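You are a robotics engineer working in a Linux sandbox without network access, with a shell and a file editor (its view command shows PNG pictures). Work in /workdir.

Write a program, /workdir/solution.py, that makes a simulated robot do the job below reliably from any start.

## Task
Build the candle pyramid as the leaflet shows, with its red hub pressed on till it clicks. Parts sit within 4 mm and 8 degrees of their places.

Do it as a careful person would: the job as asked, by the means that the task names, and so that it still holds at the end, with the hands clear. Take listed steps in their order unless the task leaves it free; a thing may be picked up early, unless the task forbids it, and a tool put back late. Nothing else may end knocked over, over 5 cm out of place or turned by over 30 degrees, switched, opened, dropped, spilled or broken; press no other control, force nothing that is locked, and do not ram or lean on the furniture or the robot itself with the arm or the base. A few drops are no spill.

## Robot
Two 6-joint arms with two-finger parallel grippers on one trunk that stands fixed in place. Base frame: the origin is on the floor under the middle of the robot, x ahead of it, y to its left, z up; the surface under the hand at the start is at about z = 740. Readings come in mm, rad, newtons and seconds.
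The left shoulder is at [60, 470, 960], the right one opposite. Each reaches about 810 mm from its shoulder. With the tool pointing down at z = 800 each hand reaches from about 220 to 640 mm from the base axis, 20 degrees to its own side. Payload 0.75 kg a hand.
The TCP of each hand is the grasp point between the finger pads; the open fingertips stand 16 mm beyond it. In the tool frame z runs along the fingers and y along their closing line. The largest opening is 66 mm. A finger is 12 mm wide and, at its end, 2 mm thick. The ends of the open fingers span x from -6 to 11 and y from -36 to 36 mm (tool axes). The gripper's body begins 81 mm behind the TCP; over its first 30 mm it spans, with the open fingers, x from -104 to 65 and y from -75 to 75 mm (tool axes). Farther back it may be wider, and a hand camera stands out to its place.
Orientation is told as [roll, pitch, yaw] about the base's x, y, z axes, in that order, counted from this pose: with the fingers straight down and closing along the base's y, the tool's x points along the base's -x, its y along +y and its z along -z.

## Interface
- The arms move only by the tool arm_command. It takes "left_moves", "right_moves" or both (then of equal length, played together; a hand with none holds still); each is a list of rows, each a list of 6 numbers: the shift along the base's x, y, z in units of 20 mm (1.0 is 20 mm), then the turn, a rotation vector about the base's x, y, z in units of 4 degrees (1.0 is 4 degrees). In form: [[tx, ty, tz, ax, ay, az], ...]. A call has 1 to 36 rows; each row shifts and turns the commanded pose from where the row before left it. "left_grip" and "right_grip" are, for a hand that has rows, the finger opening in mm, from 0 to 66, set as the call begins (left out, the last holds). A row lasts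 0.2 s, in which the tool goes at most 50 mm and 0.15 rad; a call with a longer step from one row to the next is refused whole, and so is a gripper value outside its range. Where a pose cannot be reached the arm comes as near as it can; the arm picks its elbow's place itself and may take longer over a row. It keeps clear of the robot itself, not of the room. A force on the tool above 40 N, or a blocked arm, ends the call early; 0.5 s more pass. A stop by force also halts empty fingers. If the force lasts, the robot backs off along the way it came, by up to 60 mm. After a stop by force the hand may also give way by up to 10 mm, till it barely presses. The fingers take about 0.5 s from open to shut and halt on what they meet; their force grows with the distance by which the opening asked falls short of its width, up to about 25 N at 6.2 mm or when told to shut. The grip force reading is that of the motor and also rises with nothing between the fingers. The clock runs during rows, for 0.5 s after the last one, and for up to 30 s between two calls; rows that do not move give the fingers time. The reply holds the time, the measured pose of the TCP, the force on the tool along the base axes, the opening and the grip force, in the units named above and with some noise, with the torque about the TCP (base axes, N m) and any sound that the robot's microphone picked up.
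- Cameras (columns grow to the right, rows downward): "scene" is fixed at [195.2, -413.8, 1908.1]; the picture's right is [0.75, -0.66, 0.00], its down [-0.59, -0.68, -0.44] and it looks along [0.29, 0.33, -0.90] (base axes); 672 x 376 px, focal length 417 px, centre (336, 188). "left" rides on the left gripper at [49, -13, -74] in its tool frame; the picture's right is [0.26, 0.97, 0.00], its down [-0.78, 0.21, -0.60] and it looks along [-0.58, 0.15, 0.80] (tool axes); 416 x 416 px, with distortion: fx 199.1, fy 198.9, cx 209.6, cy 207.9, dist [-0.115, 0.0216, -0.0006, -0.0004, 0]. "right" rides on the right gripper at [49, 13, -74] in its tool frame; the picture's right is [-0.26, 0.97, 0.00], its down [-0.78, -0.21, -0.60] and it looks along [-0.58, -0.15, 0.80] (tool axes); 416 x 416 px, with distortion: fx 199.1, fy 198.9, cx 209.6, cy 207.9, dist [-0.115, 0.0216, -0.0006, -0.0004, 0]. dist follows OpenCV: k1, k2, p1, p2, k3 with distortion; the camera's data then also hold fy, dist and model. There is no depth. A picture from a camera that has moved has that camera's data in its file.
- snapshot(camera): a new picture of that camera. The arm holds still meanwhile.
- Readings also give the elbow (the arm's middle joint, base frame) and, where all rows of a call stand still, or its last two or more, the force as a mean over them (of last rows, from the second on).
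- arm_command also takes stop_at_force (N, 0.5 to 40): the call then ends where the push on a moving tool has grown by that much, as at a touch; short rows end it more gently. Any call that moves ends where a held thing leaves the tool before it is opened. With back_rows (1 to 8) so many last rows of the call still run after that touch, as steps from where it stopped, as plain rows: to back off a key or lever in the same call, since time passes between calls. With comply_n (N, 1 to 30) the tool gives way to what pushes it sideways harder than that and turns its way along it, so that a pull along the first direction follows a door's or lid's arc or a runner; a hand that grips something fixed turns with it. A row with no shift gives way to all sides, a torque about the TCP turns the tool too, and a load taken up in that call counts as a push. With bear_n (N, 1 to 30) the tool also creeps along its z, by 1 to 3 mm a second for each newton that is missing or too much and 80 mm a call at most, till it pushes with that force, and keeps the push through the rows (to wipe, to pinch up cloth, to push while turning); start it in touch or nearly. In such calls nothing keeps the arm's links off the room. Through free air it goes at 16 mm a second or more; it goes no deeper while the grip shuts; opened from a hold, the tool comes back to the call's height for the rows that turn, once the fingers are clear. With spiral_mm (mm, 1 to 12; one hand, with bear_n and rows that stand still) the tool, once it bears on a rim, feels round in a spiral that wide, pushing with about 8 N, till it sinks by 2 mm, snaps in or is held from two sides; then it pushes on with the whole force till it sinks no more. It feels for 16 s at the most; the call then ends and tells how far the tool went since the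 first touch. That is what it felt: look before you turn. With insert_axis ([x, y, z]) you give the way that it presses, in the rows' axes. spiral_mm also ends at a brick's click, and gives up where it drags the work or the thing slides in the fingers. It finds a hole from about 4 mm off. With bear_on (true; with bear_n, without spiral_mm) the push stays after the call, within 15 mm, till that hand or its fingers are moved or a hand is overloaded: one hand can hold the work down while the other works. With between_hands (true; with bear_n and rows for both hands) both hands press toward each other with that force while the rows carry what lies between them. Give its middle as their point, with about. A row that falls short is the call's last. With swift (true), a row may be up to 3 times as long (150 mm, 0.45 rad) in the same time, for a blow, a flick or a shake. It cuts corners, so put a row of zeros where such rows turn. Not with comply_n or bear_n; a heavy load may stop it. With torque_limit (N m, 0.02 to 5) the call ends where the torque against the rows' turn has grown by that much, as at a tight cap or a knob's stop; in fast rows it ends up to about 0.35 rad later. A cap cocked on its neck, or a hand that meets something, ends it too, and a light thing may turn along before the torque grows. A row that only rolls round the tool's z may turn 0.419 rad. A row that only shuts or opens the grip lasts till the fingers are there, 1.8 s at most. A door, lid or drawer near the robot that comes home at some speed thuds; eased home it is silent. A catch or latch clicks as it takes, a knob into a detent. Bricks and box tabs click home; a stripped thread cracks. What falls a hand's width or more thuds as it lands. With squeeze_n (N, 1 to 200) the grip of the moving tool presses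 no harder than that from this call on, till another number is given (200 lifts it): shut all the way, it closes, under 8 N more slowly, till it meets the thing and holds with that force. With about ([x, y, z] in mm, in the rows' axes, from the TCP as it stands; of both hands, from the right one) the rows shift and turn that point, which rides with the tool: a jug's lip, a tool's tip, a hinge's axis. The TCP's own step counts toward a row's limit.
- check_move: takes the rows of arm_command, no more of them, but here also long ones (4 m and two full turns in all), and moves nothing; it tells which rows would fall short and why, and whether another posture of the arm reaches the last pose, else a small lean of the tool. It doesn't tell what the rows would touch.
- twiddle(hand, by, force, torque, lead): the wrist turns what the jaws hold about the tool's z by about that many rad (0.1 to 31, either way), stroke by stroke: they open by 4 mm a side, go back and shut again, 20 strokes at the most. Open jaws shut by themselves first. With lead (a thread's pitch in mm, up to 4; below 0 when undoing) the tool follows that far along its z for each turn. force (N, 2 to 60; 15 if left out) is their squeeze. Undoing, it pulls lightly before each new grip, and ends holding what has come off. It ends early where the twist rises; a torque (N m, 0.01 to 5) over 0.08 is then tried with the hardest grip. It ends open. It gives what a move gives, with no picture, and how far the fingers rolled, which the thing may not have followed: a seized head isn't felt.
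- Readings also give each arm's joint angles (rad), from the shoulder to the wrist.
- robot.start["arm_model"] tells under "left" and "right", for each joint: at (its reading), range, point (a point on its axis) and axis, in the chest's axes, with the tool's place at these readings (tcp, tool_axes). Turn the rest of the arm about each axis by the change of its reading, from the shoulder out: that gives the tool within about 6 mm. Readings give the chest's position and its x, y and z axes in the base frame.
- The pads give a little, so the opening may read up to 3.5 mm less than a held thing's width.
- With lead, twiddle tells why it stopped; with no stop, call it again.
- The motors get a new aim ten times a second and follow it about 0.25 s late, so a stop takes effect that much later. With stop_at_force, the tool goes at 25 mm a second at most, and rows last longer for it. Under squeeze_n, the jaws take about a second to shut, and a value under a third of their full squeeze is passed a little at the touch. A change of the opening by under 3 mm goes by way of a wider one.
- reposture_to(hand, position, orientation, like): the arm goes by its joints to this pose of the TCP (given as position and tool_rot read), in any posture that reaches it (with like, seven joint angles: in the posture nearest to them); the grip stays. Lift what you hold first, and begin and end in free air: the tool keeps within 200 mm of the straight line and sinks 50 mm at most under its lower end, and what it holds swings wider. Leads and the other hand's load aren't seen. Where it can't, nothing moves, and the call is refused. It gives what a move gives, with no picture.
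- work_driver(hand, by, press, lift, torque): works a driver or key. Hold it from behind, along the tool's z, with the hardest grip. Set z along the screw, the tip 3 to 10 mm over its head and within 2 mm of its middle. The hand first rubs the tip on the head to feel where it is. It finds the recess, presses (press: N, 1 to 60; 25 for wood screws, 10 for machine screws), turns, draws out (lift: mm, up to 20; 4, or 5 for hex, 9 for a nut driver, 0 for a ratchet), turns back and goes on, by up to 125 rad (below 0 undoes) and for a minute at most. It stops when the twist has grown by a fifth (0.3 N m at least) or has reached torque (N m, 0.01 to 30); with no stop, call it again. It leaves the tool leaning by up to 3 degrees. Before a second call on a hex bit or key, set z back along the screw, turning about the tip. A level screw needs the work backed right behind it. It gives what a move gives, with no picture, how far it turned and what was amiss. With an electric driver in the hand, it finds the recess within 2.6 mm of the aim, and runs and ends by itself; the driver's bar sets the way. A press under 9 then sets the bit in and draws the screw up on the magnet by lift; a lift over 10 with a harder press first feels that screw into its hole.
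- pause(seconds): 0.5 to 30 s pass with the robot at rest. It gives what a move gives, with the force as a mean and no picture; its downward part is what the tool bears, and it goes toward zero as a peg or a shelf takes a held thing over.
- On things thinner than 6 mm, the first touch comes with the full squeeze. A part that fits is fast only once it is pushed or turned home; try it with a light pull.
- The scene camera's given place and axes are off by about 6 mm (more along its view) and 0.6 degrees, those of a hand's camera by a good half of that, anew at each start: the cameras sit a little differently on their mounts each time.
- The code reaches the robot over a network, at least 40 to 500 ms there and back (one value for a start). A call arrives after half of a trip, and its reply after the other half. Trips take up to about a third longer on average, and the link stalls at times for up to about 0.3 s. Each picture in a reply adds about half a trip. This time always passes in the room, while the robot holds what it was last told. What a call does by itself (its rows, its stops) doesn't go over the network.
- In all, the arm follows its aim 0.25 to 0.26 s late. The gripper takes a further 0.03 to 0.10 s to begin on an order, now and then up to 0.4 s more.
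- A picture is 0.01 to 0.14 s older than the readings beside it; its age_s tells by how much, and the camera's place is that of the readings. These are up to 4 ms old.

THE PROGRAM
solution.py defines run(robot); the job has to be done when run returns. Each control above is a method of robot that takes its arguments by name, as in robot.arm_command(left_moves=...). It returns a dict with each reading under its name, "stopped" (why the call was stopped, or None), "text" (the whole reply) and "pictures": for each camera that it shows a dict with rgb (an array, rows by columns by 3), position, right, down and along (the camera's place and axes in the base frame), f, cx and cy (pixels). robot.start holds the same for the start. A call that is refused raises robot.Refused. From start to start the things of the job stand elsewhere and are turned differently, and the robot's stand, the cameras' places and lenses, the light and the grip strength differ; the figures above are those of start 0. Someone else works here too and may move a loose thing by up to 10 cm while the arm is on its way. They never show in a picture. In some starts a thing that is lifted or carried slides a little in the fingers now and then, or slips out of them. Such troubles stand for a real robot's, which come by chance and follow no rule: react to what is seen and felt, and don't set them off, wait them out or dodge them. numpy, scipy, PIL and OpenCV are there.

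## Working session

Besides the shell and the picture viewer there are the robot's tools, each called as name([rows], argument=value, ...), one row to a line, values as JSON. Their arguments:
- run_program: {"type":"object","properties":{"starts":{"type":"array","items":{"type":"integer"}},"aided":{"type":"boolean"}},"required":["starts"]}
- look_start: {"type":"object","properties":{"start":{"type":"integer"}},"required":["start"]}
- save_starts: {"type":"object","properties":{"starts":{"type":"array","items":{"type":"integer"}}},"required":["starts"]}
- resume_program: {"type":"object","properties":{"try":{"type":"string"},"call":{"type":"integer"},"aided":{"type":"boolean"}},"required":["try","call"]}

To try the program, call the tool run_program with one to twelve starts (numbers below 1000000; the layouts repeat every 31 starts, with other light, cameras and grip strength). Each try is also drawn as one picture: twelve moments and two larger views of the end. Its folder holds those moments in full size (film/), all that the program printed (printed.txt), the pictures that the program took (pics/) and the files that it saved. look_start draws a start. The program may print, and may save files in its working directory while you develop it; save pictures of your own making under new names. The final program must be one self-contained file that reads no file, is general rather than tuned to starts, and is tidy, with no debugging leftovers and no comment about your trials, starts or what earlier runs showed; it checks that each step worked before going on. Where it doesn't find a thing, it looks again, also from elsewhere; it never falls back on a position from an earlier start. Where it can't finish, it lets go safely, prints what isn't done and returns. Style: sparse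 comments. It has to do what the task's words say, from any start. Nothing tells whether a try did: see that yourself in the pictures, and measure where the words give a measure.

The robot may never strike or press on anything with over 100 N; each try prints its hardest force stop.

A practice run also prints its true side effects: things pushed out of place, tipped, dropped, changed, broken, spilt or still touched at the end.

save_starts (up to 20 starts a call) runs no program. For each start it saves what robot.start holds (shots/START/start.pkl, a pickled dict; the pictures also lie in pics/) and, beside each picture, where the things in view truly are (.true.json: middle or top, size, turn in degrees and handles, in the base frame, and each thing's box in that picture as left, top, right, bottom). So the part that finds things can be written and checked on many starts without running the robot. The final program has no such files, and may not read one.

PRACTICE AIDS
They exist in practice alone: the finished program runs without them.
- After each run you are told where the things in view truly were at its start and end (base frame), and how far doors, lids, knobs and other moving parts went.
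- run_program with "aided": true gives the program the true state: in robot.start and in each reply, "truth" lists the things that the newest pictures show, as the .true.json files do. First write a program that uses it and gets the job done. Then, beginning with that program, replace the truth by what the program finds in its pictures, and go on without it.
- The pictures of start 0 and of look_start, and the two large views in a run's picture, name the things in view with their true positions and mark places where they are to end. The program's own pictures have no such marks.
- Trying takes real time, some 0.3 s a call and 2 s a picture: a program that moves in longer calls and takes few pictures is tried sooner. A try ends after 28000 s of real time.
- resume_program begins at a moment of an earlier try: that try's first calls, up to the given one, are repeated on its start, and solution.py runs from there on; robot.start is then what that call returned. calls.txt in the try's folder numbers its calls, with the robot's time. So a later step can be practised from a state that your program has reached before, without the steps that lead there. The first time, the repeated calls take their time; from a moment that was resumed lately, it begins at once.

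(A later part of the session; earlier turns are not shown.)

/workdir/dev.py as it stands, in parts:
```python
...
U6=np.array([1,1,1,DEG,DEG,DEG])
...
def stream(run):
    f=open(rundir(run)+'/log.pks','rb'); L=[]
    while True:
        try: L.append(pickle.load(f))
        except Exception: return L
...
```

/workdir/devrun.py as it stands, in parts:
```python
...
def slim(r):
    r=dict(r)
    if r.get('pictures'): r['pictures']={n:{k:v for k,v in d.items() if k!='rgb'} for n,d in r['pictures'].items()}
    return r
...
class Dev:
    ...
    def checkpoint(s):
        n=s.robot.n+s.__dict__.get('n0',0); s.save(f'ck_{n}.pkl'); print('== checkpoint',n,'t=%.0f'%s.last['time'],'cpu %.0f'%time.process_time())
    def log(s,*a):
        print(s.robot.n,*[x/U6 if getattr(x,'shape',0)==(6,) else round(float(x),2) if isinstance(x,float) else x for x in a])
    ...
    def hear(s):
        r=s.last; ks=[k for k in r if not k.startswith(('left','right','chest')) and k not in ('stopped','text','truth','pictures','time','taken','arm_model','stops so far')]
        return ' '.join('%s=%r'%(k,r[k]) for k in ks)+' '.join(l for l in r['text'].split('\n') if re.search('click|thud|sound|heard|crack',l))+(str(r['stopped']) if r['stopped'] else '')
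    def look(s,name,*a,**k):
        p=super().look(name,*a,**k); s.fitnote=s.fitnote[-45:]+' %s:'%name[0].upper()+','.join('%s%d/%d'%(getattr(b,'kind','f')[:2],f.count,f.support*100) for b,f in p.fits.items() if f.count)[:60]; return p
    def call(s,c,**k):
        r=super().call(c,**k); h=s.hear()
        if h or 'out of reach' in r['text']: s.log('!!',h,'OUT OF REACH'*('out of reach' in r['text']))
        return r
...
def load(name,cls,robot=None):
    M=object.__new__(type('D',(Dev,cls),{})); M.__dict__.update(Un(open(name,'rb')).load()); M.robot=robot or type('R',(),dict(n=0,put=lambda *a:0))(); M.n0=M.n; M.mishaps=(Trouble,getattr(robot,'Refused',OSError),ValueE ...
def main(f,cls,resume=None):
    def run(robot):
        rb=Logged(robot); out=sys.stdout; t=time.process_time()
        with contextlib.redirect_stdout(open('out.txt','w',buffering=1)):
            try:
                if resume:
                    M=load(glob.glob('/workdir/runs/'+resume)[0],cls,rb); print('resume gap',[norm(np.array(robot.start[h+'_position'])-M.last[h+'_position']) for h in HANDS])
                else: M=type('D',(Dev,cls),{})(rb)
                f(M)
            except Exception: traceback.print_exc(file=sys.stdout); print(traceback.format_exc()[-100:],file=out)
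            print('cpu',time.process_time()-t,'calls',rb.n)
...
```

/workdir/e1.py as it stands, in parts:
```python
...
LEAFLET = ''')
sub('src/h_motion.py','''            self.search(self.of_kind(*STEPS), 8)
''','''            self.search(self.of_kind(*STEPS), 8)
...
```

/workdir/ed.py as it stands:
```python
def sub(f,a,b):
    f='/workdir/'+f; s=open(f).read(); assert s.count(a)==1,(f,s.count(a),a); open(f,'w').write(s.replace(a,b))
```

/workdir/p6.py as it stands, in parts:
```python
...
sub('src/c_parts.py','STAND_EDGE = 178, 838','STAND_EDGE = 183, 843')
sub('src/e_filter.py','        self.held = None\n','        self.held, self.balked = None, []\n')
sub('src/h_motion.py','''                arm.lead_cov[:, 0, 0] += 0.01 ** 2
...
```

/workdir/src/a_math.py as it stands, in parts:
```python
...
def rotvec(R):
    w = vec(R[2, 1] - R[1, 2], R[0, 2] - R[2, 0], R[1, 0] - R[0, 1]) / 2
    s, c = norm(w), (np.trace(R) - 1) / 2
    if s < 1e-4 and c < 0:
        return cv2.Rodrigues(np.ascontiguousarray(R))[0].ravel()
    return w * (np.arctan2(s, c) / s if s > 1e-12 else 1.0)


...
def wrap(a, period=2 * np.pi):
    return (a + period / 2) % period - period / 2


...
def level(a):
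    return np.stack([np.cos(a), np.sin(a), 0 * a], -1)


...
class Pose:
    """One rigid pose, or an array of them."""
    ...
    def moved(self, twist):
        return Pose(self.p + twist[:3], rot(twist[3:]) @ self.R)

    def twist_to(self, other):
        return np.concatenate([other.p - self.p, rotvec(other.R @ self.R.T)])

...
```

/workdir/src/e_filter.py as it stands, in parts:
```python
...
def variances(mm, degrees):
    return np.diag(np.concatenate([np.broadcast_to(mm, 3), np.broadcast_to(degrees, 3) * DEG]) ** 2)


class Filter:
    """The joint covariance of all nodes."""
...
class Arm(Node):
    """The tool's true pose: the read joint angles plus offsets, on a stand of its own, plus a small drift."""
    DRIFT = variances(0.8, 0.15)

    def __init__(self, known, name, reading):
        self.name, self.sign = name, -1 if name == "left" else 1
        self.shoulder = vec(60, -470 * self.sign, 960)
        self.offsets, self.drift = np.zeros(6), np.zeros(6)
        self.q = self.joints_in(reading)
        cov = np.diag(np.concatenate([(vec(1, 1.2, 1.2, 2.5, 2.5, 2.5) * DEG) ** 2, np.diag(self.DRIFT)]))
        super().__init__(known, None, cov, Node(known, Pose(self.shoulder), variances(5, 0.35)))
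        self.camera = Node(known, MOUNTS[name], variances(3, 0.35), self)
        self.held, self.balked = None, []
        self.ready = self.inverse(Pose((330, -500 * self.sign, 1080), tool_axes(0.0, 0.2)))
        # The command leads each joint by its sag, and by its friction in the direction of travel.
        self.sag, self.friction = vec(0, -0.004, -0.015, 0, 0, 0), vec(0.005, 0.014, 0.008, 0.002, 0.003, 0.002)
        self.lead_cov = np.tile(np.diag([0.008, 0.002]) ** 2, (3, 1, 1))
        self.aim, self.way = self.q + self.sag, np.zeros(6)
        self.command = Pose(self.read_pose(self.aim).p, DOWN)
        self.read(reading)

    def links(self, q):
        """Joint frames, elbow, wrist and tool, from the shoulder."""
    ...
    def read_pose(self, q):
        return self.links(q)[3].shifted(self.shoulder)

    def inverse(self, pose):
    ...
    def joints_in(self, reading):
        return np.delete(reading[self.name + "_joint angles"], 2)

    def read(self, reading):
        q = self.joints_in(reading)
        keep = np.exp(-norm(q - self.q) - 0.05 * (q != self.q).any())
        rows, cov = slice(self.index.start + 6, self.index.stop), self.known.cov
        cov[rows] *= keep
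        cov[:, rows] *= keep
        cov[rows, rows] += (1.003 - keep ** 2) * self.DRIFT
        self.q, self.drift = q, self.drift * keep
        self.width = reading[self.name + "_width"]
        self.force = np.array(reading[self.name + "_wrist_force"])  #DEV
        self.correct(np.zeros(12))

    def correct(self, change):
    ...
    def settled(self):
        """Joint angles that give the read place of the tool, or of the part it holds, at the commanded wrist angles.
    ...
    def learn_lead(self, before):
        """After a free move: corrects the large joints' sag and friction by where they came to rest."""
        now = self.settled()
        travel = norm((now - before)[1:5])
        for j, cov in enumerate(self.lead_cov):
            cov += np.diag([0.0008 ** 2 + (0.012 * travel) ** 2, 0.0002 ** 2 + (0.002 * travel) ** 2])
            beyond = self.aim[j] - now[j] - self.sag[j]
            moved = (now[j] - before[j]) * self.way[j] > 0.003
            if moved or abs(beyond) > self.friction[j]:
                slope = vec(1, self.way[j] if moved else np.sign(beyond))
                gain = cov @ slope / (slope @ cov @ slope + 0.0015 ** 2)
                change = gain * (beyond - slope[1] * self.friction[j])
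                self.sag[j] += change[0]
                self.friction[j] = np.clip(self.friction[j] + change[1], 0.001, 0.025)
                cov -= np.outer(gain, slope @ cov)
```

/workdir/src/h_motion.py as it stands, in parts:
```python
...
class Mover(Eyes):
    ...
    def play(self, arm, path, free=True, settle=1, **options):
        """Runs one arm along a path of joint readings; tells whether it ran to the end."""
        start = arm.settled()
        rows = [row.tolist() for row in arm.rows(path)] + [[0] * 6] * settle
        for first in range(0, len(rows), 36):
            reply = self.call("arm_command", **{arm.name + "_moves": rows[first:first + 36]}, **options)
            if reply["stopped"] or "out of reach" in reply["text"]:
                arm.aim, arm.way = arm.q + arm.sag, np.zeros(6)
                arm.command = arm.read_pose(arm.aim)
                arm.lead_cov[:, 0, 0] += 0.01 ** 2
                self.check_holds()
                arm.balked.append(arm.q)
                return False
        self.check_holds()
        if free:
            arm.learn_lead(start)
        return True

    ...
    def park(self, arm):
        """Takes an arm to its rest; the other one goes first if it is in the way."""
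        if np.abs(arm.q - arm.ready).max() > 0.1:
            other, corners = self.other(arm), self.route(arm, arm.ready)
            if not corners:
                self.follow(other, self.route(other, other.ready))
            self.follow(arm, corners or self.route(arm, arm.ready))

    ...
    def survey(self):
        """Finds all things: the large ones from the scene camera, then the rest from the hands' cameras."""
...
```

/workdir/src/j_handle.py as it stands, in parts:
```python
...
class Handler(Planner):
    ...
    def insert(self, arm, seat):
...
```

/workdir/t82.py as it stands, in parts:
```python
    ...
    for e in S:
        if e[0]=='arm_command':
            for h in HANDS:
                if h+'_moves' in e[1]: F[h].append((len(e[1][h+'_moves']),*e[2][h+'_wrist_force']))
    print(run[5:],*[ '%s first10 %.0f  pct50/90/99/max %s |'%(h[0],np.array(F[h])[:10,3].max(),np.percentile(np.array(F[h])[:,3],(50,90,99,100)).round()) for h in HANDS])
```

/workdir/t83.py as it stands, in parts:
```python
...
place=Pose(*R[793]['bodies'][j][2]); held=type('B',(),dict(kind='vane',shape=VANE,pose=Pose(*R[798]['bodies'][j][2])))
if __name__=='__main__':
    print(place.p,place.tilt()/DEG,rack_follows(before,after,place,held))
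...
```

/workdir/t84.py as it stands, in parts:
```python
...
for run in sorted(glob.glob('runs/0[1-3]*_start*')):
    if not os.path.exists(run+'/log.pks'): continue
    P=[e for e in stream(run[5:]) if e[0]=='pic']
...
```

```bash
cd /workdir && cat > t85.py <<'E'
"command minus reading"
from devrun import *
def track(run,h):
    L=[e for e in stream(run) if e[0]!='pic']; a=Arm(Filter(),h,L[0][2]); C=a.command; out=[]
    for i,(n,k,r) in enumerate(L):
        if n=='arm_command' and h+'_moves' in k:
            C0=C
            for row in k[h+'_moves']: C=C.moved(np.array(row)*np.repeat([20,4*DEG],3))
            q=a.joints_in(r); X=a.read_pose(q)
            if r['stopped'] or 'out of reach' in r['text']: C=a.read_pose(q+a.sag)
            out.append((i,len(k[h+'_moves']),q,C0.twist_to(C)/U6,X.twist_to(C)/U6,(a.inverse(C)-q)/DEG,r[h+'_wrist_force'][2]))
    return out
if __name__=='__main__':
    np.set_printoptions(precision=1,suppress=True,linewidth=220)
    for i,n,q,d,e,dq,f in track(*sys.argv[1:3]):
        if int(sys.argv[3])<=i<=int(sys.argv[4]): print(i,n,'move',d,'lag',e,'dq',dq)
    print(q)
E
python t85.py 034_start340 left 776 798; python t85.py 034_start334 left 247 257;  python t85.py 034_start345 right 450 466
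```

```text
776 24 move [  56.2  323.9 -223.8   51.    51.6   76.7] lag [ 9.7 -1.   3.4  0.2  0.4  0.2] dq [-0.2  1.3 -3.2 -0.1  2.3  0.3]
778 3 move [-14.   -8.9 -24.9  -1.1  -0.7  -1.7] lag [ 9.7 -2.5  3.9 -0.3  0.  -0.8] dq [ 0.   0.9 -2.8 -0.1  1.9 -0.6]
779 2 move [ 3.1  2.4  8.3 -0.3 -1.2  0.5] lag [13.9  0.6 11.  -0.4 -0.9 -0.1] dq [-0.6 -0.2 -2.9 -0.2  2.2 -0.5]
780 2 move [ 0.5  2.1  0.5 -0.  -0.   0.3] lag [14.3 -0.7 11.  -0.5 -1.2 -0.1] dq [-0.4 -0.3 -2.9 -0.1  1.9 -0.4]
781 2 move [ 4.6 -4.2  2.1 -0.2 -0.8 -0.5] lag [15.8 -4.1 11.4 -0.4 -1.4 -0.8] dq [ 0.2 -0.  -3.5 -0.3  2.1 -0.3]
782 2 move [-8.7  2.3 -9.7  0.5  2.1  0. ] lag [ 9.5 -2.1  2.8  0.   0.4 -0.5] dq [ 0.1  1.2 -3.  -0.2  2.2 -0.2]
783 2 move [-0.2  0.  -0.4  0.   0.1 -0. ] lag [ 9.7 -2.6  2.8 -0.   0.5 -0.5] dq [ 0.1  1.3 -3.1 -0.1  2.3 -0.2]
784 2 move [-0.1 -0.3  0.   0.   0.  -0. ] lag [10.3 -3.   3.1 -0.1  0.3 -0.5] dq [ 0.1  1.3 -3.3 -0.1  2.3 -0.2]
786 2 move [ -7.6  -0.3 -12.5  -0.2  -0.1  -0.3] lag [10.1 -2.8  3.5 -0.1  0.2 -0.7] dq [ 0.1  1.  -3.  -0.2  2.1 -0.3]
787 2 move [ 3.9 -1.   8.2 -0.4 -1.3 -0. ] lag [13.2 -3.9 10.8 -0.3 -0.9 -0.5] dq [ 0.1 -0.2 -3.  -0.2  2.2 -0.2]
788 2 move [-0.2  0.1 -0.1  0.   0.  -0. ] lag [13.1 -3.9 10.2 -0.3 -0.8 -0.5] dq [ 0.1 -0.1 -3.  -0.2  2.2 -0.2]
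789 2 move [-3.6  1.  -7.6  0.3  1.2  0. ] lag [11.9 -3.   4.4  0.1  0.1 -0.5] dq [ 0.1  1.1 -3.4 -0.3  2.4 -0.1]
790 2 move [ 9.2  0.5  9.6 -0.5 -2.   0.5] lag [18.9 -3.3 12.4 -0.4 -1.5 -0.1] dq [-0.2 -0.1 -3.9 -0.2  2.4  0. ]
791 2 move [-4.1 -2.3 -7.6  0.3  1.2 -0.5] lag [13.5 -4.6  4.1  0.1  0.  -0.5] dq [ 0.3  1.4 -3.9 -0.2  2.5  0.1]
792 2 move [-4.3  0.9 -1.7  0.2  0.7 -0. ] lag [11.  -3.7  4.   0.2  0.1 -0.6] dq [ 0.3  1.1 -3.3 -0.3  2.3  0.1]
794 1 move [0. 0. 0. 0. 0. 0.] lag [11.7 -2.9  4.4  0.   0.1 -0.6] dq [ 0.1  1.1 -3.4 -0.3  2.4 -0.2]
795 1 move [0. 0. 0. 0. 0. 0.] lag [11.7 -2.9  4.4  0.   0.1 -0.6] dq [ 0.1  1.1 -3.4 -0.3  2.4 -0.2]
796 11 move [ 3.5 -1.9 10.5  2.1 -4.2 -0.3] lag [12.8 -3.7 11.1 -0.1 -1.2 -0.1] dq [ 0.1 -0.5 -2.6 -0.2  1.8  0.2]
797 9 move [-0.4  2.4 39.3 -0.8 -2.1  1.3] lag [12.7 -3.2 11.4 -0.2 -0.9  0.3] dq [-0.1 -0.  -3.1 -0.   2.2  0.3]
[-0.2 -0.5  2.   0.   1.4 -0.2]
247 2 move [ 2.8 -2.7  8.1 -0.7 -0.8 -0.3] lag [ 3.6 -6.7 27.6 -2.1 -2.1 -0.4] dq [ 0.2 -2.  -1.   0.4  0.2 -0.2]
248 2 move [  0.6   4.5 -17.9   1.    1.3   0.4] lag [ 4.2 -2.6 12.8 -1.3 -0.9  0.1] dq [-0.2 -0.7 -0.7  0.6  0.1 -0.2]
249 8 move [ 1.6 -0.4 -9.9 -0.1 -0.2 -0. ] lag [ 4.4 -3.  12.  -1.5 -1.   0.1] dq [-0.2 -0.7 -0.5  0.8 -0.2 -0.6]
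252 6 move [ 0.5  1.3 -4.3 -0.3  1.6 -0.1] lag [ 4.4 -1.8 10.8 -1.3 -0.3  0.5] dq [-0.3 -0.5 -0.6  0.9  0.1 -0. ]
255 1 move [-1.4 -2.4  7.3  0.1 -1.2 -0.6] lag [ 2.2 -4.8 19.5 -1.5 -1.4 -0.4] dq [ 0.1 -1.4 -0.6  0.3  0.3 -0.2]
256 1 move [0. 0. 0. 0. 0. 0.] lag [ 2.7 -5.3 19.2 -1.6 -1.4 -0.1] dq [ 0.1 -1.4 -0.5  0.5 -0.  -0.2]
257 7 move [12.  32.5 36.   0.5 -0.4 -0. ] lag [ 7.8  1.3 24.9 -1.8 -2.  -0. ] dq [-0.7 -2.  -0.5  0.4  0.5 -0.6]
[-0.1 -0.4  1.9  0.   1.4 -0.1]
450 2 move [-0.1  0.4  0.  -0.  -0.   0.1] lag [ 6.6  6.   2.9  0.6 -1.3  0.3] dq [ 0.5 -0.1 -0.9 -0.1 -0.3  0.3]
451 2 move [-0.6 -0.2  5.6  0.3 -0.6  0. ] lag [ 5.5  5.5  7.4  0.7 -1.7  0.3] dq [ 0.5 -1.2 -0.3 -0.1 -0.3  0.3]
452 2 move [-4.  -1.7 -7.3 -0.5  1.2 -0. ] lag [ 1.7  4.   0.2  0.4 -0.5  0. ] dq [ 0.3  0.  -0.3  0.3 -0.3  0.2]
453 2 move [-0.2 -0.1 -0.4 -0.   0.1  0. ] lag [ 2.7  4.4  1.1  0.5 -0.6  0.1] dq [ 0.3 -0.1 -0.4  0.3 -0.3  0.1]
454 2 move [ 8.4  3.6  8.6  0.7 -1.7 -0. ] lag [10.4  7.4  9.1  1.2 -2.3  0.3] dq [ 0.3 -1.2 -1.   0.  -0.4  0.1]
456 2 move [ -8.1 -13.  -21.6  -0.4   1.7  -0.5] lag [ 3.9  0.2  0.1  0.4 -0.6 -0.7] dq [-0.3  0.1 -0.5  0.2 -0.2  0.3]
457 2 move [ 5.2  1.9  0.9  0.2 -0.6 -0. ] lag [ 9.2  2.5  1.6  0.6 -1.3 -0.6] dq [-0.3  0.2 -1.3  0.  -0.2  0.4]
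458 2 move [ 1.1  0.5  0.1  0.  -0.1 -0. ] lag [ 8.1  2.7  1.3  0.5 -1.2 -0.4] dq [-0.2  0.2 -1.1  0.  -0.2  0.4]
459 2 move [-1.   4.4 -0.1 -0.   0.   0.8] lag [ 7.7  5.9  1.8  0.6 -1.3  0.1] dq [ 0.4  0.1 -1.2  0.  -0.2  0.3]
460 2 move [ 5.3 -2.9  7.5  0.5 -1.2 -0.8] lag [12.5  3.5  9.1  1.  -2.3 -0.4] dq [-0.3 -1.1 -1.2 -0.  -0.2  0.2]
461 2 move [-4.6 -1.8 -1.3 -0.2  0.6 -0. ] lag [ 7.6  2.   7.2  0.7 -1.7 -0.2] dq [-0.2 -1.1 -0.5 -0.1 -0.2  0.1]
462 2 move [-5.4  2.4 -7.6 -0.5  1.2  0.7] lag [ 2.5  4.2  0.2  0.5 -0.4  0.1] dq [ 0.3  0.1 -0.5  0.3 -0.2 -0. ]
464 1 move [0. 0. 0. 0. 0. 0.] lag [ 4.2  4.7  1.   0.6 -0.8  0.1] dq [ 0.3 -0.  -0.6  0.2 -0.4  0.1]
465 1 move [0. 0. 0. 0. 0. 0.] lag [ 4.2  4.7  1.   0.6 -0.8  0.1] dq [ 0.3 -0.  -0.6  0.2 -0.4  0.1]
466 9 move [ 6.7  3.4 46.2 -2.7  3.2  0.5] lag [ 9.4  7.6 10.9  0.9 -2.2  0.5] dq [ 0.5 -1.3 -1.1 -0.   0.1  0. ]
[ 0.7  0.2  1.5  0.1  1.3 -0.5]
```

```bash
cd /workdir && cat > t86.py <<'E'
from t85 import *
np.set_printoptions(precision=1,suppress=True,linewidth=220)
for run,h in (('034_start345','right'),('034_start340','left')):
    T=track(run,h)
    for n in sorted(int(f.split('_')[-1][:-4]) for f in glob.glob(f'runs/{run}/ck_*'))[:22:2]:
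        M=load(f'runs/{run}/ck_{n}.pkl',Builder); a=M.arms[h]; t=[x for x in T if x[0]<=n][-1]
        print(run,n,'sag',a.sag[:3]/DEG,'fr',a.friction[:3]/DEG,'own lag',a.read_pose(a.q).twist_to(a.command)/U6,'t85',t[4],'dq',(a.aim-a.q)/DEG)
E
python t86.py; grep -n '!!' runs/034_start345/out.txt runs/034_start340/out.txt | cut -c1-150 | head -20; cat runs/03[0-4]_start*/out.txt | grep "at grip" | tr -d '[]' | awk '{e=sqrt($7^2+$8^2+$9^2); n++; h[int(e)]++} END{for(i=0;i<9;i++) print i,h[i]}'
```

```text
034_start345 15 sag [ 0.5  0.4 -1. ] fr [0.3 0.5 0.5] own lag [ 3.6  0.7  7.2 -0.2 -1.4 -0.2] t85 [ 3.7  0.1  9.1 -0.3 -1.8 -0.2] dq [ 0.3 -0.2 -1.  -0.1 -0.2  0.5]
034_start345 46 sag [ 0.  -1.  -1.4] fr [0.4 0.8 0.4] own lag [ 5.7  6.5 27.3  0.9 -1.8 -0.1] t85 [ 5.7  6.5 27.3  0.9 -1.8 -0.1] dq [ 0.4 -1.8 -1.2 -0.5  0.5  1.3]
034_start345 68 sag [-0.  -1.  -1.2] fr [0.4 0.8 0.5] own lag [ 9.9  6.7 27.9  2.5 -1.9 -0.3] t85 [ 9.9  6.7 27.9  2.5 -1.9 -0.3] dq [-0.4 -1.8 -1.6 -0.1  0.3 -0.2]
034_start345 98 sag [-0.6  0.4  1.2] fr [0.3 0.6 0.6] own lag [ -4.4 -10.4  -7.9  -0.5   1.4  -1.3] t85 [ 3.9 -0.8  8.6  0.8 -0.9 -0.7] dq [-1.  -0.4  1.8  0.1 -0.   0.2]
034_start345 218 sag [-0.9  1.   0.7] fr [0.4 0.6 0.3] own lag [-2.9 -9.  -7.5 -2.1  0.5 -0.4] t85 [ 5.4  0.6  8.9  0.1 -1.  -0.3] dq [-0.6 -0.1  0.9 -1.9 -1.2  0.8]
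034_start345 310 sag [-0.8  1.1  0.7] fr [0.5 0.7 0.5] own lag [ -4.6  -3.9 -12.8   2.8   0.6  -1. ] t85 [ 5.9  6.7  3.7  0.8 -1.   0.4] dq [-1.5  2.   2.1  4.1  0.2 -5.3]
034_start345 403 sag [-0.6  0.2  0.7] fr [0.4 0.8 0.4] own lag [ 0.5 -6.5  1.9 -1.5 -1.1 -1. ] t85 [ 8.8  3.  18.3  0.8 -2.3 -0.5] dq [-0.1 -1.4  1.4 -1.6 -1.5  1.1]
034_start345 504 sag [-0.6  0.4  1.1] fr [0.3 0.6 0.4] own lag [-0.3 -8.4 -3.9 -0.5  0.2 -1.5] t85 [ 7.9  1.1 12.5  1.  -1.8 -0.5] dq [-0.8 -0.5  1.3 -0.6 -0.6  0.7]
034_start345 597 sag [ 0.6  2.  -0.1] fr [0.4 0.7 0.4] own lag [-4.8  0.8 -6.9  3.3  1.3 -0.4] t85 [ 3.5 10.4  9.6  1.8 -0.7  0.7] dq [-0.4 -0.6  1.9  0.2 -3.9  2.1]
034_start345 701 sag [-0.5 -0.1  1.6] fr [0.3 0.5 0.4] own lag [-2.4 -7.8 -3.8 -0.6  0.4 -0.8] t85 [ 5.9  1.7 12.7  1.  -1.7 -0. ] dq [-0.7 -0.8  1.4 -0.4 -0.1  0.2]
034_start345 849 sag [-0.2 -0.1  1.9] fr [0.4 0.8 0.3] own lag [ -6.1  -4.3 -12.6   3.2  -0.9  -1.3] t85 [ 2.2  5.3  3.9  1.2 -1.   0.5] dq [-0.9 -4.6  9.5  2.3 -7.6  1.1]
034_start340 50 sag [ 0.  -0.8 -0.4] fr [0.1 0.6 0.1] own lag [ 2.9 -0.1  9.8 -0.5 -1.1  0.9] t85 [ 2.3 -0.  10.  -0.5 -1.1  0.9] dq [-0.3 -1.  -0.6  0.5  0.4  0.6]
034_start340 80 sag [ 0.2 -0.9 -0.7] fr [0.2 0.6 0.2] own lag [ 7.3  2.1  9.8  0.2 -1.3  0.6] t85 [ 7.3  2.1  9.8  0.2 -1.3  0.6] dq [-0.1 -1.2 -0.7  0.   0.1  0.7]
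034_start340 133 sag [-0.3 -1.  -1.1] fr [0.2 0.4 0.4] own lag [ 6.3 -2.6 10.  -0.5 -0.6  0.2] t85 [ 7.2 -3.4  9.9 -0.6 -0.6  0.2] dq [-0.1 -0.3 -1.8  0.2  0.9  1. ]
034_start340 177 sag [ 0.  -1.1 -0.5] fr [0.2 0.4 0.4] own lag [ 3.8 -2.9  7.2 -0.6 -0.8  0.1] t85 [ 4.  -3.   7.1 -0.6 -0.9  0.1] dq [ 0.  -1.1 -0.5  0.   0.5  0.3]
034_start340 228 sag [-0.1 -0.9 -0.7] fr [0.1 0.4 0.3] own lag [15.  -5.1 10.6 -0.9 -2.4  0.4] t85 [14.5 -4.9  8.2 -0.7 -2.1  0.4] dq [-0.4 -1.6 -1.9 -0.6  0.5  0.9]
034_start340 314 sag [ 0.1 -1.  -1.6] fr [0.1 0.5 0.4] own lag [ 9.7 -4.3  8.6  0.4 -1.  -0.7] t85 [ 7.7 -4.6  4.5  0.1 -0.5 -0.5] dq [ 0.3 -0.4 -2.5 -2.   0.6  2.4]
034_start340 386 sag [-0.1 -0.6 -2.1] fr [0.1 0.5 0.5] own lag [12.1 -6.4 13.2 -0.1 -0.8 -0.8] t85 [11.7 -8.  10.9 -0.6 -0.9 -0.6] dq [-0.   0.9 -4.7 -1.7  2.6  2.1]
034_start340 437 sag [-0.1  0.6 -2.1] fr [0.1 0.1 0.3] own lag [ 8.9 -2.5 10.3 -0.  -0.9 -0.5] t85 [ 8.7 -4.7  9.3 -0.7 -1.  -0.4] dq [-0.3  0.9 -3.2 -1.   1.5  0.7]
034_start340 532 sag [-0.9 -0.5 -1.5] fr [0.1 0.3 0.4] own lag [ 6.9 -5.3 10.2 -0.  -0.  -0.1] t85 [ 5.4 -4.5  5.2 -0.1 -0.  -0.3] dq [-0.9 -0.1 -2.   0.9  0.5 -2.7]
034_start340 628 sag [-0.3 -0.1 -2.4] fr [0.1 0.1 0.6] own lag [11.7 -3.5 12.4 -1.6 -0.4  0.5] t85 [11.5 -4.3 10.  -1.4 -0.7  0.5] dq [-0.5  0.6 -3.6  1.2  1.5  1.2]
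034_start340 713 sag [-0.7 -0.3 -1.9] fr [0.1 0.6 0.4] own lag [10.3 -3.5 10.4 -0.9 -0.6 -1.5] t85 [ 8.3 -3.2  5.  -0.6 -0.3 -1. ] dq [-2.1  0.4 -2.4 -7.4  1.3  5.6]
runs/034_start345/out.txt:26:69 !! stopped in row 1 (right hand)='the held thing left the tool; the commanded pose is now the measured one'stopped in 
runs/034_start345/out.txt:39:94 !! stopped in row 9 (right hand)='the force on the tool passed its limit at 40 N (the readings are from after the stop
runs/034_start345/out.txt:178:694 !! heard='snap'heard: snap 
runs/034_start345/out.txt:222:875 !!  OUT OF REACH
runs/034_start345/out.txt:230:907 !!  OUT OF REACH
runs/034_start345/out.txt:234:910 !!  OUT OF REACH
runs/034_start340/out.txt:92:224 !!  OUT OF REACH
runs/034_start340/out.txt:227:706 !! heard='snap'heard: snap 
runs/034_start340/out.txt:252:834 !! stopped in row 17 (left hand)='the force on the tool passed its limit at 40 N (the readings are from after the st
runs/034_start340/out.txt:261:873 !! stopped in row 3 (left hand)='the force on the tool passed its limit at 40 N (the readings are from after the sto
runs/034_start340/out.txt:272:895 !! heard='thud' stopped in row 17 (left hand)='the held thing left the tool; the commanded pose is now the measured 
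runs/034_start340/out.txt:280:909 !! stopped in row 24 (left hand)='the force on the tool passed its limit at 40 N (the readings are from after the st
runs/034_start340/out.txt:305:962 !!  OUT OF REACH
runs/034_start340/out.txt:311:965 !!  OUT OF REACH
runs/034_start340/out.txt:322:1019 !!  OUT OF REACH
0 624
1 127
2 36
3 11
4 10
5 8
6 1
7 1
8 
```

```bash
cd /workdir && cat > t87.py <<'E'
from devrun import *
np.set_printoptions(precision=1,suppress=True,linewidth=220)
D={}
for run in sorted(glob.glob('runs/0[2-3]*_start*')):
    if os.path.exists(run+'/log.pks') and 'resume gap' not in (open(run+'/out.txt').read() if os.path.exists(run+'/out.txt') else 'resume gap'):
        L=[e for e in stream(run[5:]) if e[0]!='pic']
        D[run[5:]]=[(n,k,{a:b for a,b in r.items() if a not in('truth','pictures','arm_model') and (a!='text' or r.get('stopped') or 'out of reach' in b)}) for n,k,r in L]
pickle.dump(D,open('/tmp/D.pk','wb'))
seen=set()
for run,L in D.items():
    for i,(n,k,r) in enumerate(L):
        for l in r.get('text','').split('\n'):
            if 'reach' in l or 'stopped' in l:
                key=re.sub(r'[-\d.]+|left|right','#',l)
                if key not in seen and len(seen)<14: seen.add(key); print(run,i,l[:420])
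print(len(D))
E
python t87.py
```

```text
029_start194 1162 stopped in row 9 (right hand): the force on the tool passed its limit at 40 N (the readings are from after the stop); the commanded pose is now the measured one
029_start195 886 left hand out of reach, approached as far as the arm can: row 2 (row 2: joint 6 at its end (1 is at the shoulder); short by 4.0 mm and 0.105 rad)
029_start195 892 left hand out of reach, approached as far as the arm can: row 25 (row 25: joint 2, 5 at its end (1 is at the shoulder); short by 8.0 mm and 0.105 rad)
029_start204 758 left hand out of reach, approached as far as the arm can: row 11 (row 11: the arm would meet the robot's body; short by 9.0 mm and 0.052 rad)
030_start222 520 stopped in row 9 (right hand): the held thing left the tool; the commanded pose is now the measured one
034_start339 1058 left hand out of reach, approached as far as the arm can: row 10 (row 10: the arm is stretched; short by 9.0 mm and 0.035 rad)
91
```

```bash
cd /workdir && cat > t88.py <<'E'
from devrun import *
np.set_printoptions(precision=1,suppress=True,linewidth=220)
D=pickle.load(open('/tmp/D.pk','rb')); UN=np.repeat([20,4*DEG],3)
def feats(a,q):
    _,e,w,t=a.links(q); u=level(a.sign*q[0]); return e@u,w@u,t.p@u
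def segs(L,h):
    "lags with no reset at all, split at events"
    a=Arm(Filter(),h,L[0][2]); C=a.command; S=[dict(ev=None,lag=[])]
    for i,(n,k,r) in enumerate(L):
        if n=='arm_command' and h+'_moves' in k:
            for row in k[h+'_moves']: C=C.moved(np.array(row)*UN)
            q=a.joints_in(r); X=a.read_pose(q)
            if r['stopped'] or 'out of reach' in r.get('text',''):
                t=[l for l in r['text'].split('\n') if 'reach' in l or 'stopped' in l][0]
                S.append(dict(ev=(i,len(k[h+'_moves']),re.sub('hand out of reach, approached as far as the arm can|\(1 is at the shoulder\)|the commanded.*|\(the read.*','',t)[:110],X.twist_to(C)/U6),lag=[])); C=X
            else: S[-1]['lag'].append([*X.twist_to(C)[:3],*(X.R.T@X.twist_to(C)[3:]/DEG)])
    return S
if __name__=='__main__':
  base={h:[] for h in HANDS}
  for run,L in D.items():
    for h in HANDS:
        S=segs(L,h)
        if len(S[0]['lag'])>100: base[h].append(np.mean(S[0]['lag'],0))
        for s in S[1:]:
            if len(s['lag'])>30: print(run[4:],h[0],*s['ev'],'\n      then',len(s['lag']),np.mean(s['lag'],0))
  for h in HANDS: print(h,np.mean(base[h],0),np.std(base[h],0))
E
python t88.py
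```

```text
start195 l 904 36 left : row 1 (row 1: joint 2, 5 at its end ; short by 15.0 mm and 0.017 rad) [  35.1  122.   -69.4  -66.8   49.6 -137.6] 
      then 31 [-4.2 -7.2 -5.6 -0.8  1.4  0.6]
start222 l 644 7 left : row 1 (row 1: the arm would meet the robot's body; short by 10.0 mm and 0.0 rad) [-17.7  31.8  30.6  -0.   -0.2   0.4] 
      then 73 [ 1.3 -1.9 12.5  0.4 -0.7  0.4]
start222 r 520 9 stopped in row 9 (right hand): the held thing left the tool;  [ 4.  11.8 28.1  3.1 -1.5  0.9] 
      then 117 [ 0.4 -3.7 -3.8  1.8  0.5 -0.5]
start234 r 64 11 stopped in row 8 (right hand): the force on the tool passed its limit at 40 N  [  8.2  -5.7 -27.2  -2.1  -0.6  -1.3] 
      then 252 [-1.5  0.4  0.8 -0.6 -0.6  0.4]
start234 r 667 30 stopped in row 8 (right hand): the held thing left the tool;  [ 72.8 140.5  86.   -2.8  10.  105.6] 
      then 276 [ 0.4  1.3  7.6  0.7 -0.6 -0.5]
start289 l 637 24 stopped in row 8 (left hand): the held thing left the tool;  [-109.8 -181.4  134.    -9.     3.4  -62.8] 
      then 303 [ 0.5 -3.   2.1 -0.5  0.8  0.6]
start339 l 864 2 stopped in row 2 (left hand): the force on the tool passed its limit at 44 N  [-35.4  -6.8 -58.6   4.4   4.7  -2.7] 
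      then 32 [ 2.3 -0.4  5.7  0.6  0.2 -0.2]
start339 l 904 3 stopped in row 3 (left hand): the force on the tool passed its limit at 40 N  [  2.4   6.3 -21.8   2.2   0.5   1.8] 
      then 40 [ 1.2 -4.2  5.7  0.9  0.2  0.5]
start339 l 952 14 left : row 7 (row 7: joint 6 at its end ; short by 5.0 mm and 0.07 rad) [ 28.2 -39.4 -24.3   0.3  -1.2  -2.4] 
      then 35 [ 2.  -0.9 -4.3 -0.4 -0.3 -0.4]
start340 l 224 2 left : row 1 (row 1: the arm would meet the robot's body; short by 8.0 mm and 0.017 rad) [-1.1 -6.8 -4.8 -0.5 -1.1 -0.3] 
      then 244 [ 3.2  0.5  3.8  0.2 -0.4 -0.4]
start340 l 965 25 left : row 1 (row 1: the arm is stretched; short by 9.0 mm and 0.035 rad) [-245.5  328.3   66.9   17.9    8.3 -116.4] 
      then 42 [ 5.9 -2.2 -2.3  0.2 -1.2  0.7]
start345 r 94 9 stopped in row 9 (right hand): the force on the tool passed its limit at 40 N  [-18.3 -20.4 -55.8  -5.4   3.3   0.9] 
      then 461 [ 0.1  1.3 -0.2 -0.6  0.6  0.4]
start345 r 910 36 right : row 5 (row 5: joint 5 at its end ; short by 23.0 mm and 0.052 rad) [ 167.2 -110.4 -242.5  -17.1  -39.1  126. ] 
      then 336 [ 4.6  7.2  4.1 -0.2 -1.6 -0.1]
left [ 3.8 -3.2  9.8 -0.1 -0.5 -0. ] [1.6 1.2 2.5 0.3 0.3 0.3]
right [ 4.1  3.5  7.5  0.5 -0.8  0. ] [1.  1.1 1.8 0.2 0.2 0.2]/workdir/t88.py:15: SyntaxWarning: invalid escape sequence '\('
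  S.append(dict(ev=(i,len(k[h+'_moves']),re.sub('hand out of reach, approached as far as the arm can|\(1 is at the shoulder\)|the commanded.*|\(the read.*','',t)[:110],X.twist_to(C)/U6),lag=[])); C=X
```

```bash
cd /workdir && cat > t89.py <<'E'
from devrun import *
np.set_printoptions(precision=2,suppress=True,linewidth=220)
D=pickle.load(open('/tmp/D.pk','rb')); UN=np.repeat([20,4*DEG],3)
E=[]
for run,L in list(D.items())[-44:]:
  for h in HANDS:
    a=Arm(Filter(),h,L[0][2]); C=a.command; e=[]
    for i,(n,k,r) in enumerate(L):
        if n=='arm_command' and h+'_moves' in k:
            C0=C
            for row in k[h+'_moves']: C=C.moved(np.array(row)*UN)
            a.read(r); X=a.read_pose(a.q)
            if r['stopped'] or 'out of reach' in r.get('text',''): break
            a.aim=a.inverse(C); a.aim=a.q+wrap(a.aim-a.q)
            if len(k[h+'_moves'])>1 and not np.any(k[h+'_moves'][-1]): e.append([*rotvec(a.read_pose(a.settled()).R.T@X.R)/DEG,norm(C0.p-C.p),r[h+'_wrist_force'][2],*a.q])
    E.append(np.array(e))
pickle.dump(E,open('/tmp/E.pk','wb'))
A=np.vstack([e for e in E if len(e)]); n=norm(A[:,:3],axis=1)
for name,m in (('short',A[:,3]<60),('long',A[:,3]>=60)): print(name,m.sum(),np.percentile(n[m],(50,90,99,99.9)))
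for g,cap in ((0,1),(.1,1),(.2,1),(.3,1),(.3,2),(.5,2)):
    out=[]
    for e in E:
        b=np.zeros(3)
        for x in e:
            if x[3]<60:
                r=x[:3]-b; out.append(norm(r)); b=b+g*np.clip(r,-cap,cap)
    print(g,cap,np.percentile(out,(50,90,99,99.9)))
E
python t89.py
```

```text
short 13741 [0.57 0.99 1.49 2.07]
long 3886 [0.74 1.28 1.83 2.19]
0 1 [0.57 0.99 1.49 2.07]
0.1 1 [0.36 0.68 1.17 1.68]
0.2 1 [0.32 0.64 1.15 1.74]
0.3 1 [0.31 0.62 1.16 1.78]
0.3 2 [0.31 0.62 1.14 1.75]
0.5 2 [0.29 0.62 1.16 1.81]
```

```bash
cd /workdir && python - <<'E'
from ed import sub
sub('src/e_filter.py','''    DRIFT = variances(0.8, 0.15)
''','''    DRIFT, SAG = variances(0.8, 0.15), vec(0, -0.004, -0.015, 0, 0, 0)
''')
sub('src/e_filter.py','''self.sag, self.friction = vec(0, -0.004, -0.015, 0, 0, 0), vec(''','''self.sag, self.friction = self.SAG.copy(), vec(''')
sub('src/e_filter.py','''        self.force = np.array(reading[self.name + "_wrist_force"])  #DEV
''','''        self.force = np.array(reading[self.name + "_wrist_force"])  #DEV
        self.pressing = reading[self.name + "_wrist_force"][2] > 10
''')
sub('src/e_filter.py','''        """After a free move: corrects the large joints' sag and friction by where they came to rest."""
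        now = self.settled()
''','''        """After a free move: corrects the reckoned command, and the large joints' sag and friction."""
        now = self.settled()
        askew = self.read_pose(now).twist_to(self.read_pose(self.q))[3:]
        self.command = Pose(self.command.p, rot(0.2 * np.clip(askew, -3 * DEG, 3 * DEG)) @ self.command.R)
''')
sub('src/h_motion.py','''                arm.aim, arm.way = arm.q + arm.sag, np.zeros(6)
                arm.command = arm.read_pose(arm.aim)''','''                arm.sag, arm.aim, arm.way = arm.SAG.copy(), arm.q + arm.SAG, np.zeros(6)
                arm.command = arm.read_pose(arm.aim)''')
sub('src/h_motion.py','''        if free:
            arm.learn_lead(start)''','''        if free and not arm.pressing:
            arm.learn_lead(start)''')
E
python - <<'E'
from devrun import *
D=pickle.load(open('/tmp/D.pk','rb'))
A=[]
for run,L in D.items():
    for n,k,r in L[1:]:
        for h in HANDS:
            if n=='arm_command' and h+'_moves' in k and r[h+'_width']>64.5: A.append((r[h+'_wrist_force'][2],*r[h+'_position'],run))
A.sort(reverse=True); print(len(A),A[:12], np.percentile([a[0] for a in A],(50,90,99,99.9)))
E
cat src/f_detect.py | sed -n '1,200p'; cat > solution.py <<'E'
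import sys; sys.path.insert(0,'/workdir')
from devrun import *
def job(M):
    M.survey(); M.checkpoint()
    for a in M.arms.values(): M.park(a)
    M.look('scene'); M.checkpoint()
run=main(job,Builder)
E
```

```text
4314 [(19.4, 466.7, 67.0, 885.3, '034_start340'), (12.5, 271.8, 40.4, 883.9, '034_start340'), (6.3, 282.0, -24.8, 1109.1, '025_start130'), (5.6, 329.0, -502.4, 1084.7, '034_start333'), (5.4, 331.0, -501.6, 1091.3, '029_start189'), (5.3, 336.2, -508.4, 1086.6, '029_start195'), (5.3, 330.4, -499.4, 1081.8, '032_start289'), (5.3, 329.7, -498.3, 1087.9, '027_start147'), (5.2, 370.1, -27.6, 800.4, '023_start5'), (5.2, 331.6, -504.7, 1086.9, '029_start195'), (5.2, 329.0, -500.5, 1089.6, '030_start240'), (5.2, 328.6, 499.7, 1081.8, '027_start148')] [1.6  3.8  4.7  5.37]


# ---------------------------------------------------------------- finding things

TABLE_AREA = vec(170, -780), vec(830, 660)


class Rest:
    """One way in which a kind of thing rests on the table, with a template to look for it."""

    def __init__(self, kind, shape, material, key, turn=None, lift=0.0, period=360, play=(0.3, 0.3), rare=False):
        self.kind, self.shape, self.material, self.period = kind, shape, material, period * DEG
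        self.rare, self.on_table = rare, lift == 0
        R = np.eye(3) if turn is None else turn
        key = R @ vec(*key)
        self.pose = Pose((-key[0], -key[1], lift - (shape.corners @ R[2]).min()), R)
        self.cov = variances((7, 7, play[0]), (play[1], play[1], 10))
        self.height = TABLE_Z + self.pose.p[2] + key[2]
        self.top = TABLE_Z + self.pose(shape.corners)[:, 2].max()

    @functools.cache
    def template(self, slant):
        """Outline points, outward normals and materials, as seen from +x at this angle from above."""
        R = tool_axes(np.pi, slant)
        centre = self.pose(self.shape.centre)
        view = Picture("", dict(rgb=np.zeros((600, 600, 3)), f=1000, cx=300, cy=300, position=centre - 1000 * R[:, 2],
                                right=R[:, 0], down=R[:, 1], along=R[:, 2]))
        outline = Outline(view, [(self.shape, self.pose)], 0)
        rim = np.flatnonzero(outline.outer == ANY)
        rim = rim[np.linspace(0, len(rim) - 1, 32).astype(int)]
        return self.pose(outline.points[rim]), outline.normals[rim] @ R[:, :2].T, outline.inner[rim]

    def match(self, pic, maps, spots, yaws, slant):
        """The best of these placings as rows (x, y, yaw, score)."""
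        points, normals, materials = self.template(slant)
        probe = np.clip(self.shape.radius / 18, 4, 9)
        for stride, keep in ((4, 2500), (1, 400)):
            poses, score = Pose(spots, rot_z(yaws)), 0
            for m in set(materials[::stride]):
                some = np.flatnonzero(materials[::stride] == m) * stride
                inner, outer = (pic.lookup(maps(m), poses(points[some] + way * probe * normals[some]), 0.3)
                                for way in (-1, 1))
                score = score + (inner - outer).sum(1) * stride / len(points)
            best = np.argsort(-score)[:keep]
            spots, yaws, score = spots[best], yaws[best], score[best]
        return np.column_stack([spots[:, :2], yaws, score])

    def candidates(self, pic, maps, count):
        """The likeliest poses, given a map of each material."""
        v, u = np.nonzero(maps(self.material) > 0.5)
        spots = pic.on_plane(np.stack([u, v], 1), self.height)
        spots = spots[((spots[:, :2] > TABLE_AREA[0]) & (spots[:, :2] < TABLE_AREA[1])).all(1)]
        farthest = pic.f[0] * (2 + self.shape.radius / 80 + 2 * (pic.name == "scene"))
        spots = spots[norm(spots - pic.pose.p, axis=1) < farthest]
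        grain = 3.5 + self.shape.radius / 40
        cells = (spots[:, 0] // grain) * 1000 + spots[:, 1] // grain
        spots = spots[np.unique(cells, return_index=True)[1]] * (1, 1, 0) + EZ * TABLE_Z
        if not len(spots):
            return []
        if self.period:
            yaws = np.arange(-self.period / 2, self.period / 2, min(12 * DEG, 9 / self.shape.radius))
            rows = self.match(pic, maps, np.repeat(spots, len(yaws), 0), np.tile(yaws, len(spots)), 0.0)
        else:
            x, y, z = (pic.pose.p - spots).T
            slants = np.minimum(np.arctan2(np.hypot(x, y), z - self.shape.centre[2]) // 0.3, 3) * 0.3 + 0.15
            rows = np.vstack([self.match(pic, maps, spots[slants == s], np.arctan2(y, x)[slants == s], s)
                              for s in set(slants)])
        found = []
        while len(found) < count and rows[:, 3].max() > 0.28:
            x, y, yaw, score = rows[rows[:, 3].argmax()]
            found.append((score, self, Pose((x, y, TABLE_Z), rot_z(yaw)) * self.pose))
            alike = np.abs(wrap(rows[:, 2] - yaw, self.period or 1e-9)) < 0.7
            rows[alike & (norm(rows[:, :2] - (x, y), axis=1) < min(0.4 * self.shape.radius + 6, 25)), 3] = 0
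        return found

    def phased(self, pic, pose):
        """Turns a round part about its axis until its holes and cups lie where the picture lacks its own colour."""
        if self.kind not in ("base", "turntable", "hub"):
            return pose
        marks = [piece.centre + 0.6 * (piece.corners() - piece.centre)
                 for piece in self.shape.pieces if norm(piece.centre[:2]) > 10]
        turned = pose * Pose(R=rot_z(np.arange(0, 120, 3) * DEG))
        own = pic.chance(self.material) * np.minimum(pic.rgb.mean(2) / pic.white.mean(), 1).astype(np.float32)
        return turned[pic.lookup(own, turned(np.concatenate(marks)), 0.5).sum(1).argmin()]


RESTS = [
    Rest("base", BASE, WOOD, (0, 45, 20), period=0),
    Rest("leaflet", LEAFLET, PALE, (10, 0, 18), period=30, play=(1, 0.5)),
    Rest("yoke", YOKE, GREEN, (0, 10, 10), period=120),
    Rest("hub", HUB, RED, (0, 0, 28), period=0),
    Rest("turntable", TURNTABLE, CREAM, (15, 0, 37), period=0, play=(0.5, 1)),
    Rest("turntable", TURNTABLE, CREAM, (0, 20, 37), rot_y(25 * DEG), play=(3, 5)),
    *[Rest("rack", shape, RACK, (0, 12, shape.corners[:, 2].max()), play=(1, 0.3)) for shape in RACKS.values()],
    Rest("pillar", PILLAR, CREAM, (0, 0, 115), lift=14, period=0, play=(0.7, 1)),
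    Rest("tree", TREE, GREEN, (0, 0, 30), period=0, play=(2.5, 0.7)),
    Rest("tree", TREE, GREEN, (0, 0, 30), rot_y(103 * DEG), play=(1.5, 4)),
    Rest("candle", CANDLE, RED, (0, 0, 45), lift=4, period=0, play=(1.5, 1)),
    Rest("vane", VANE, CREAM, (80, 0, 4), rot_y(9 * DEG) @ rot_x(-35 * DEG), play=(1, 2)),
    Rest("vane", VANE, CREAM, (80, 0, 4), rot_y(2 * DEG), lift=7, play=(1, 2)),
    # After a fall: lying on the table, or propped on something.
    *[Rest(*thing, lift=lift, play=play, rare=True) for lift, play in ((0, (1, 3)), (13, (11, 10))) for thing in (
        ("turntable", TURNTABLE, CREAM, (0, 0, 37), rot_y(106.5 * DEG)),
        ("pillar", PILLAR, CREAM, (0, 0, 60), rot_y(90 * DEG)),
        ("candle", CANDLE, RED, (0, 0, 37), rot_y(90 * DEG)),
        ("hub", HUB, RED, (0, 0, 14), rot_y(90 * DEG)),
        ("vane", VANE, CREAM, (80, 0, 4), rot_x(30 * DEG)),
        ("vane", VANE, CREAM, (80, 0, 4), rot_y(-6 * DEG) @ rot_x(-85 * DEG)),
        ("vane", VANE, CREAM, (80, 0, 4), rot_y(4 * DEG) @ rot_x(145 * DEG)))],
    *[Rest(*thing, lift=13, play=(11, 10), rare=True) for thing in (
        ("tree", TREE, GREEN, (0, 0, 30), rot_y(103 * DEG)),
        ("yoke", YOKE, GREEN, (0, 10, 10)),
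        ("vane", VANE, CREAM, (80, 0, 4), rot_x(-30 * DEG)))],
    Rest("candle", CANDLE, RED, (0, 0, 45), period=0, rare=True),
    Rest("hub", HUB, RED, (0, 0, 28), lift=13, period=0, play=(11, 10), rare=True),
]
COUNTS = dict(base=1, leaflet=1, yoke=1, hub=1, turntable=1, rack=3, pillar=3, tree=3, candle=3, vane=6)
STEPS = ("turntable", "tree", "pillar", "yoke", "candle", "hub", "vane")
ROTOR = ("turntable", "tree", "hub", "vane")
LANDMARKS = ("base", "leaflet", "yoke", "hub", "turntable", "rack")


def depth_in(scene, shape, poses):
    """How deep a shape sticks in the table or in other solids, at each of these poses."""
    points = poses(shape.skin).reshape(-1, 3)
    room = np.minimum(points[:, 2] - TABLE_Z, 0)
    for solid, pose in scene:
        if norm(pose(solid.centre) - points[0]) < solid.radius + 2 * shape.radius + 60:
            room = solid.distance(pose.local(points), room)
    return -room.reshape(-1, len(shape.skin)).min(1)


def propped(pic, scene, shape, pose):
    """The lowest pose in the same line of sight at which a part lies on other things rather than in them."""
    lift, tilt, azimuth = combinations(np.arange(0, 37, 3.0), vec(0, 7, 14, 22) * DEG, np.arange(8) * np.pi / 4)
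    centre = pose(shape.centre)
    ray = pic.pose.p - centre
    poses = Pose(centre + np.outer(lift, ray / ray[2]), rot_z(azimuth) @ rot_y(tilt) @ rot_z(-azimuth))
    poses = poses * Pose(-centre) * pose
    return poses[(lift + 15 * tilt + 5 * np.maximum(depth_in(scene, shape, poses), 1.5)).argmin()]


def detect(pic, scene, owners, rests, count, camera_cov):
    """Up to `count` fits of a kind of thing that the scene does not hold yet; `owners` is the scene's image."""
    @functools.cache
    def explained(material):
        alike = {BLACK, PALE, material, {WOOD: RACK, RACK: WOOD}.get(material)}
        return np.array([bool(shape.materials & alike) for shape, _ in scene] + [False])[owners]

    @functools.cache
    def maps(material):
        known = cv2.resize(explained(material).astype(np.float32), tuple(pic.size.tolist())) > 0.2
        return cv2.GaussianBlur(np.where(known, np.float32(0.3), pic.chance(material)), (0, 0), 0.7)

    tried = sorted((c for rest in rests for c in rest.candidates(pic, maps, count + 1)), key=lambda c: -c[0])
    fits = []
    for score, rest, pose in tried[:2 * count + 2]:
        if score > 0.6 * tried[0][0]:
            starts = [(pose, rest.cov, 0.1 * rest.rare)]
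            if rest.kind in STEPS and rest.on_table and depth_in(scene, rest.shape, pose)[0] > 6:
                starts = [(pose, rest.cov, 0.3),
                          (propped(pic, scene, rest.shape, pose), variances(7, 9), 0.1 * rest.rare)]
            for start, cov, doubt in starts:
                arm = lever(start.p - pic.pose.p)
                spread = cov + arm @ camera_cov @ arm.T * np.diag(vec(0, 0, 1, 1, 1, 0))
                fit = Fit(pic, scene + [(rest.shape, rest.phased(pic, start))], len(scene), spread)
                fit.rest, fit.start, fit.cov, fit.rank = rest, start, cov, doubt - fit.support - 0.3 * score
                fits.append(fit)
    found, taken = [], np.zeros(owners.shape, bool)
    for fit in sorted(fits, key=lambda fit: fit.rank):
        if fit.evidence > 0.02 and len(found) < count:
            mask = pic.owners([(fit.rest.shape, fit.pose)]) == 0
            beside = np.array([shape is STAND for shape, _ in scene] + [True])[owners]
            around = (cv2.dilate(mask.astype(np.uint8), np.ones((5, 5))) > mask) & beside
            table = pic.chance(TABLE)[1::3, 1::3] * (owners < 0)
            on_table = table[around].sum() > 0.6 * around.sum() and abs(fit.pose.p[1]) < 600
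            fresh = (mask & ~taken & ~explained(fit.rest.material)).sum() > 0.6 * mask.sum()
            if fresh and (on_table or fit.rest.kind != "rack"):
                taken |= mask
                found.append(fit)
    return found
```

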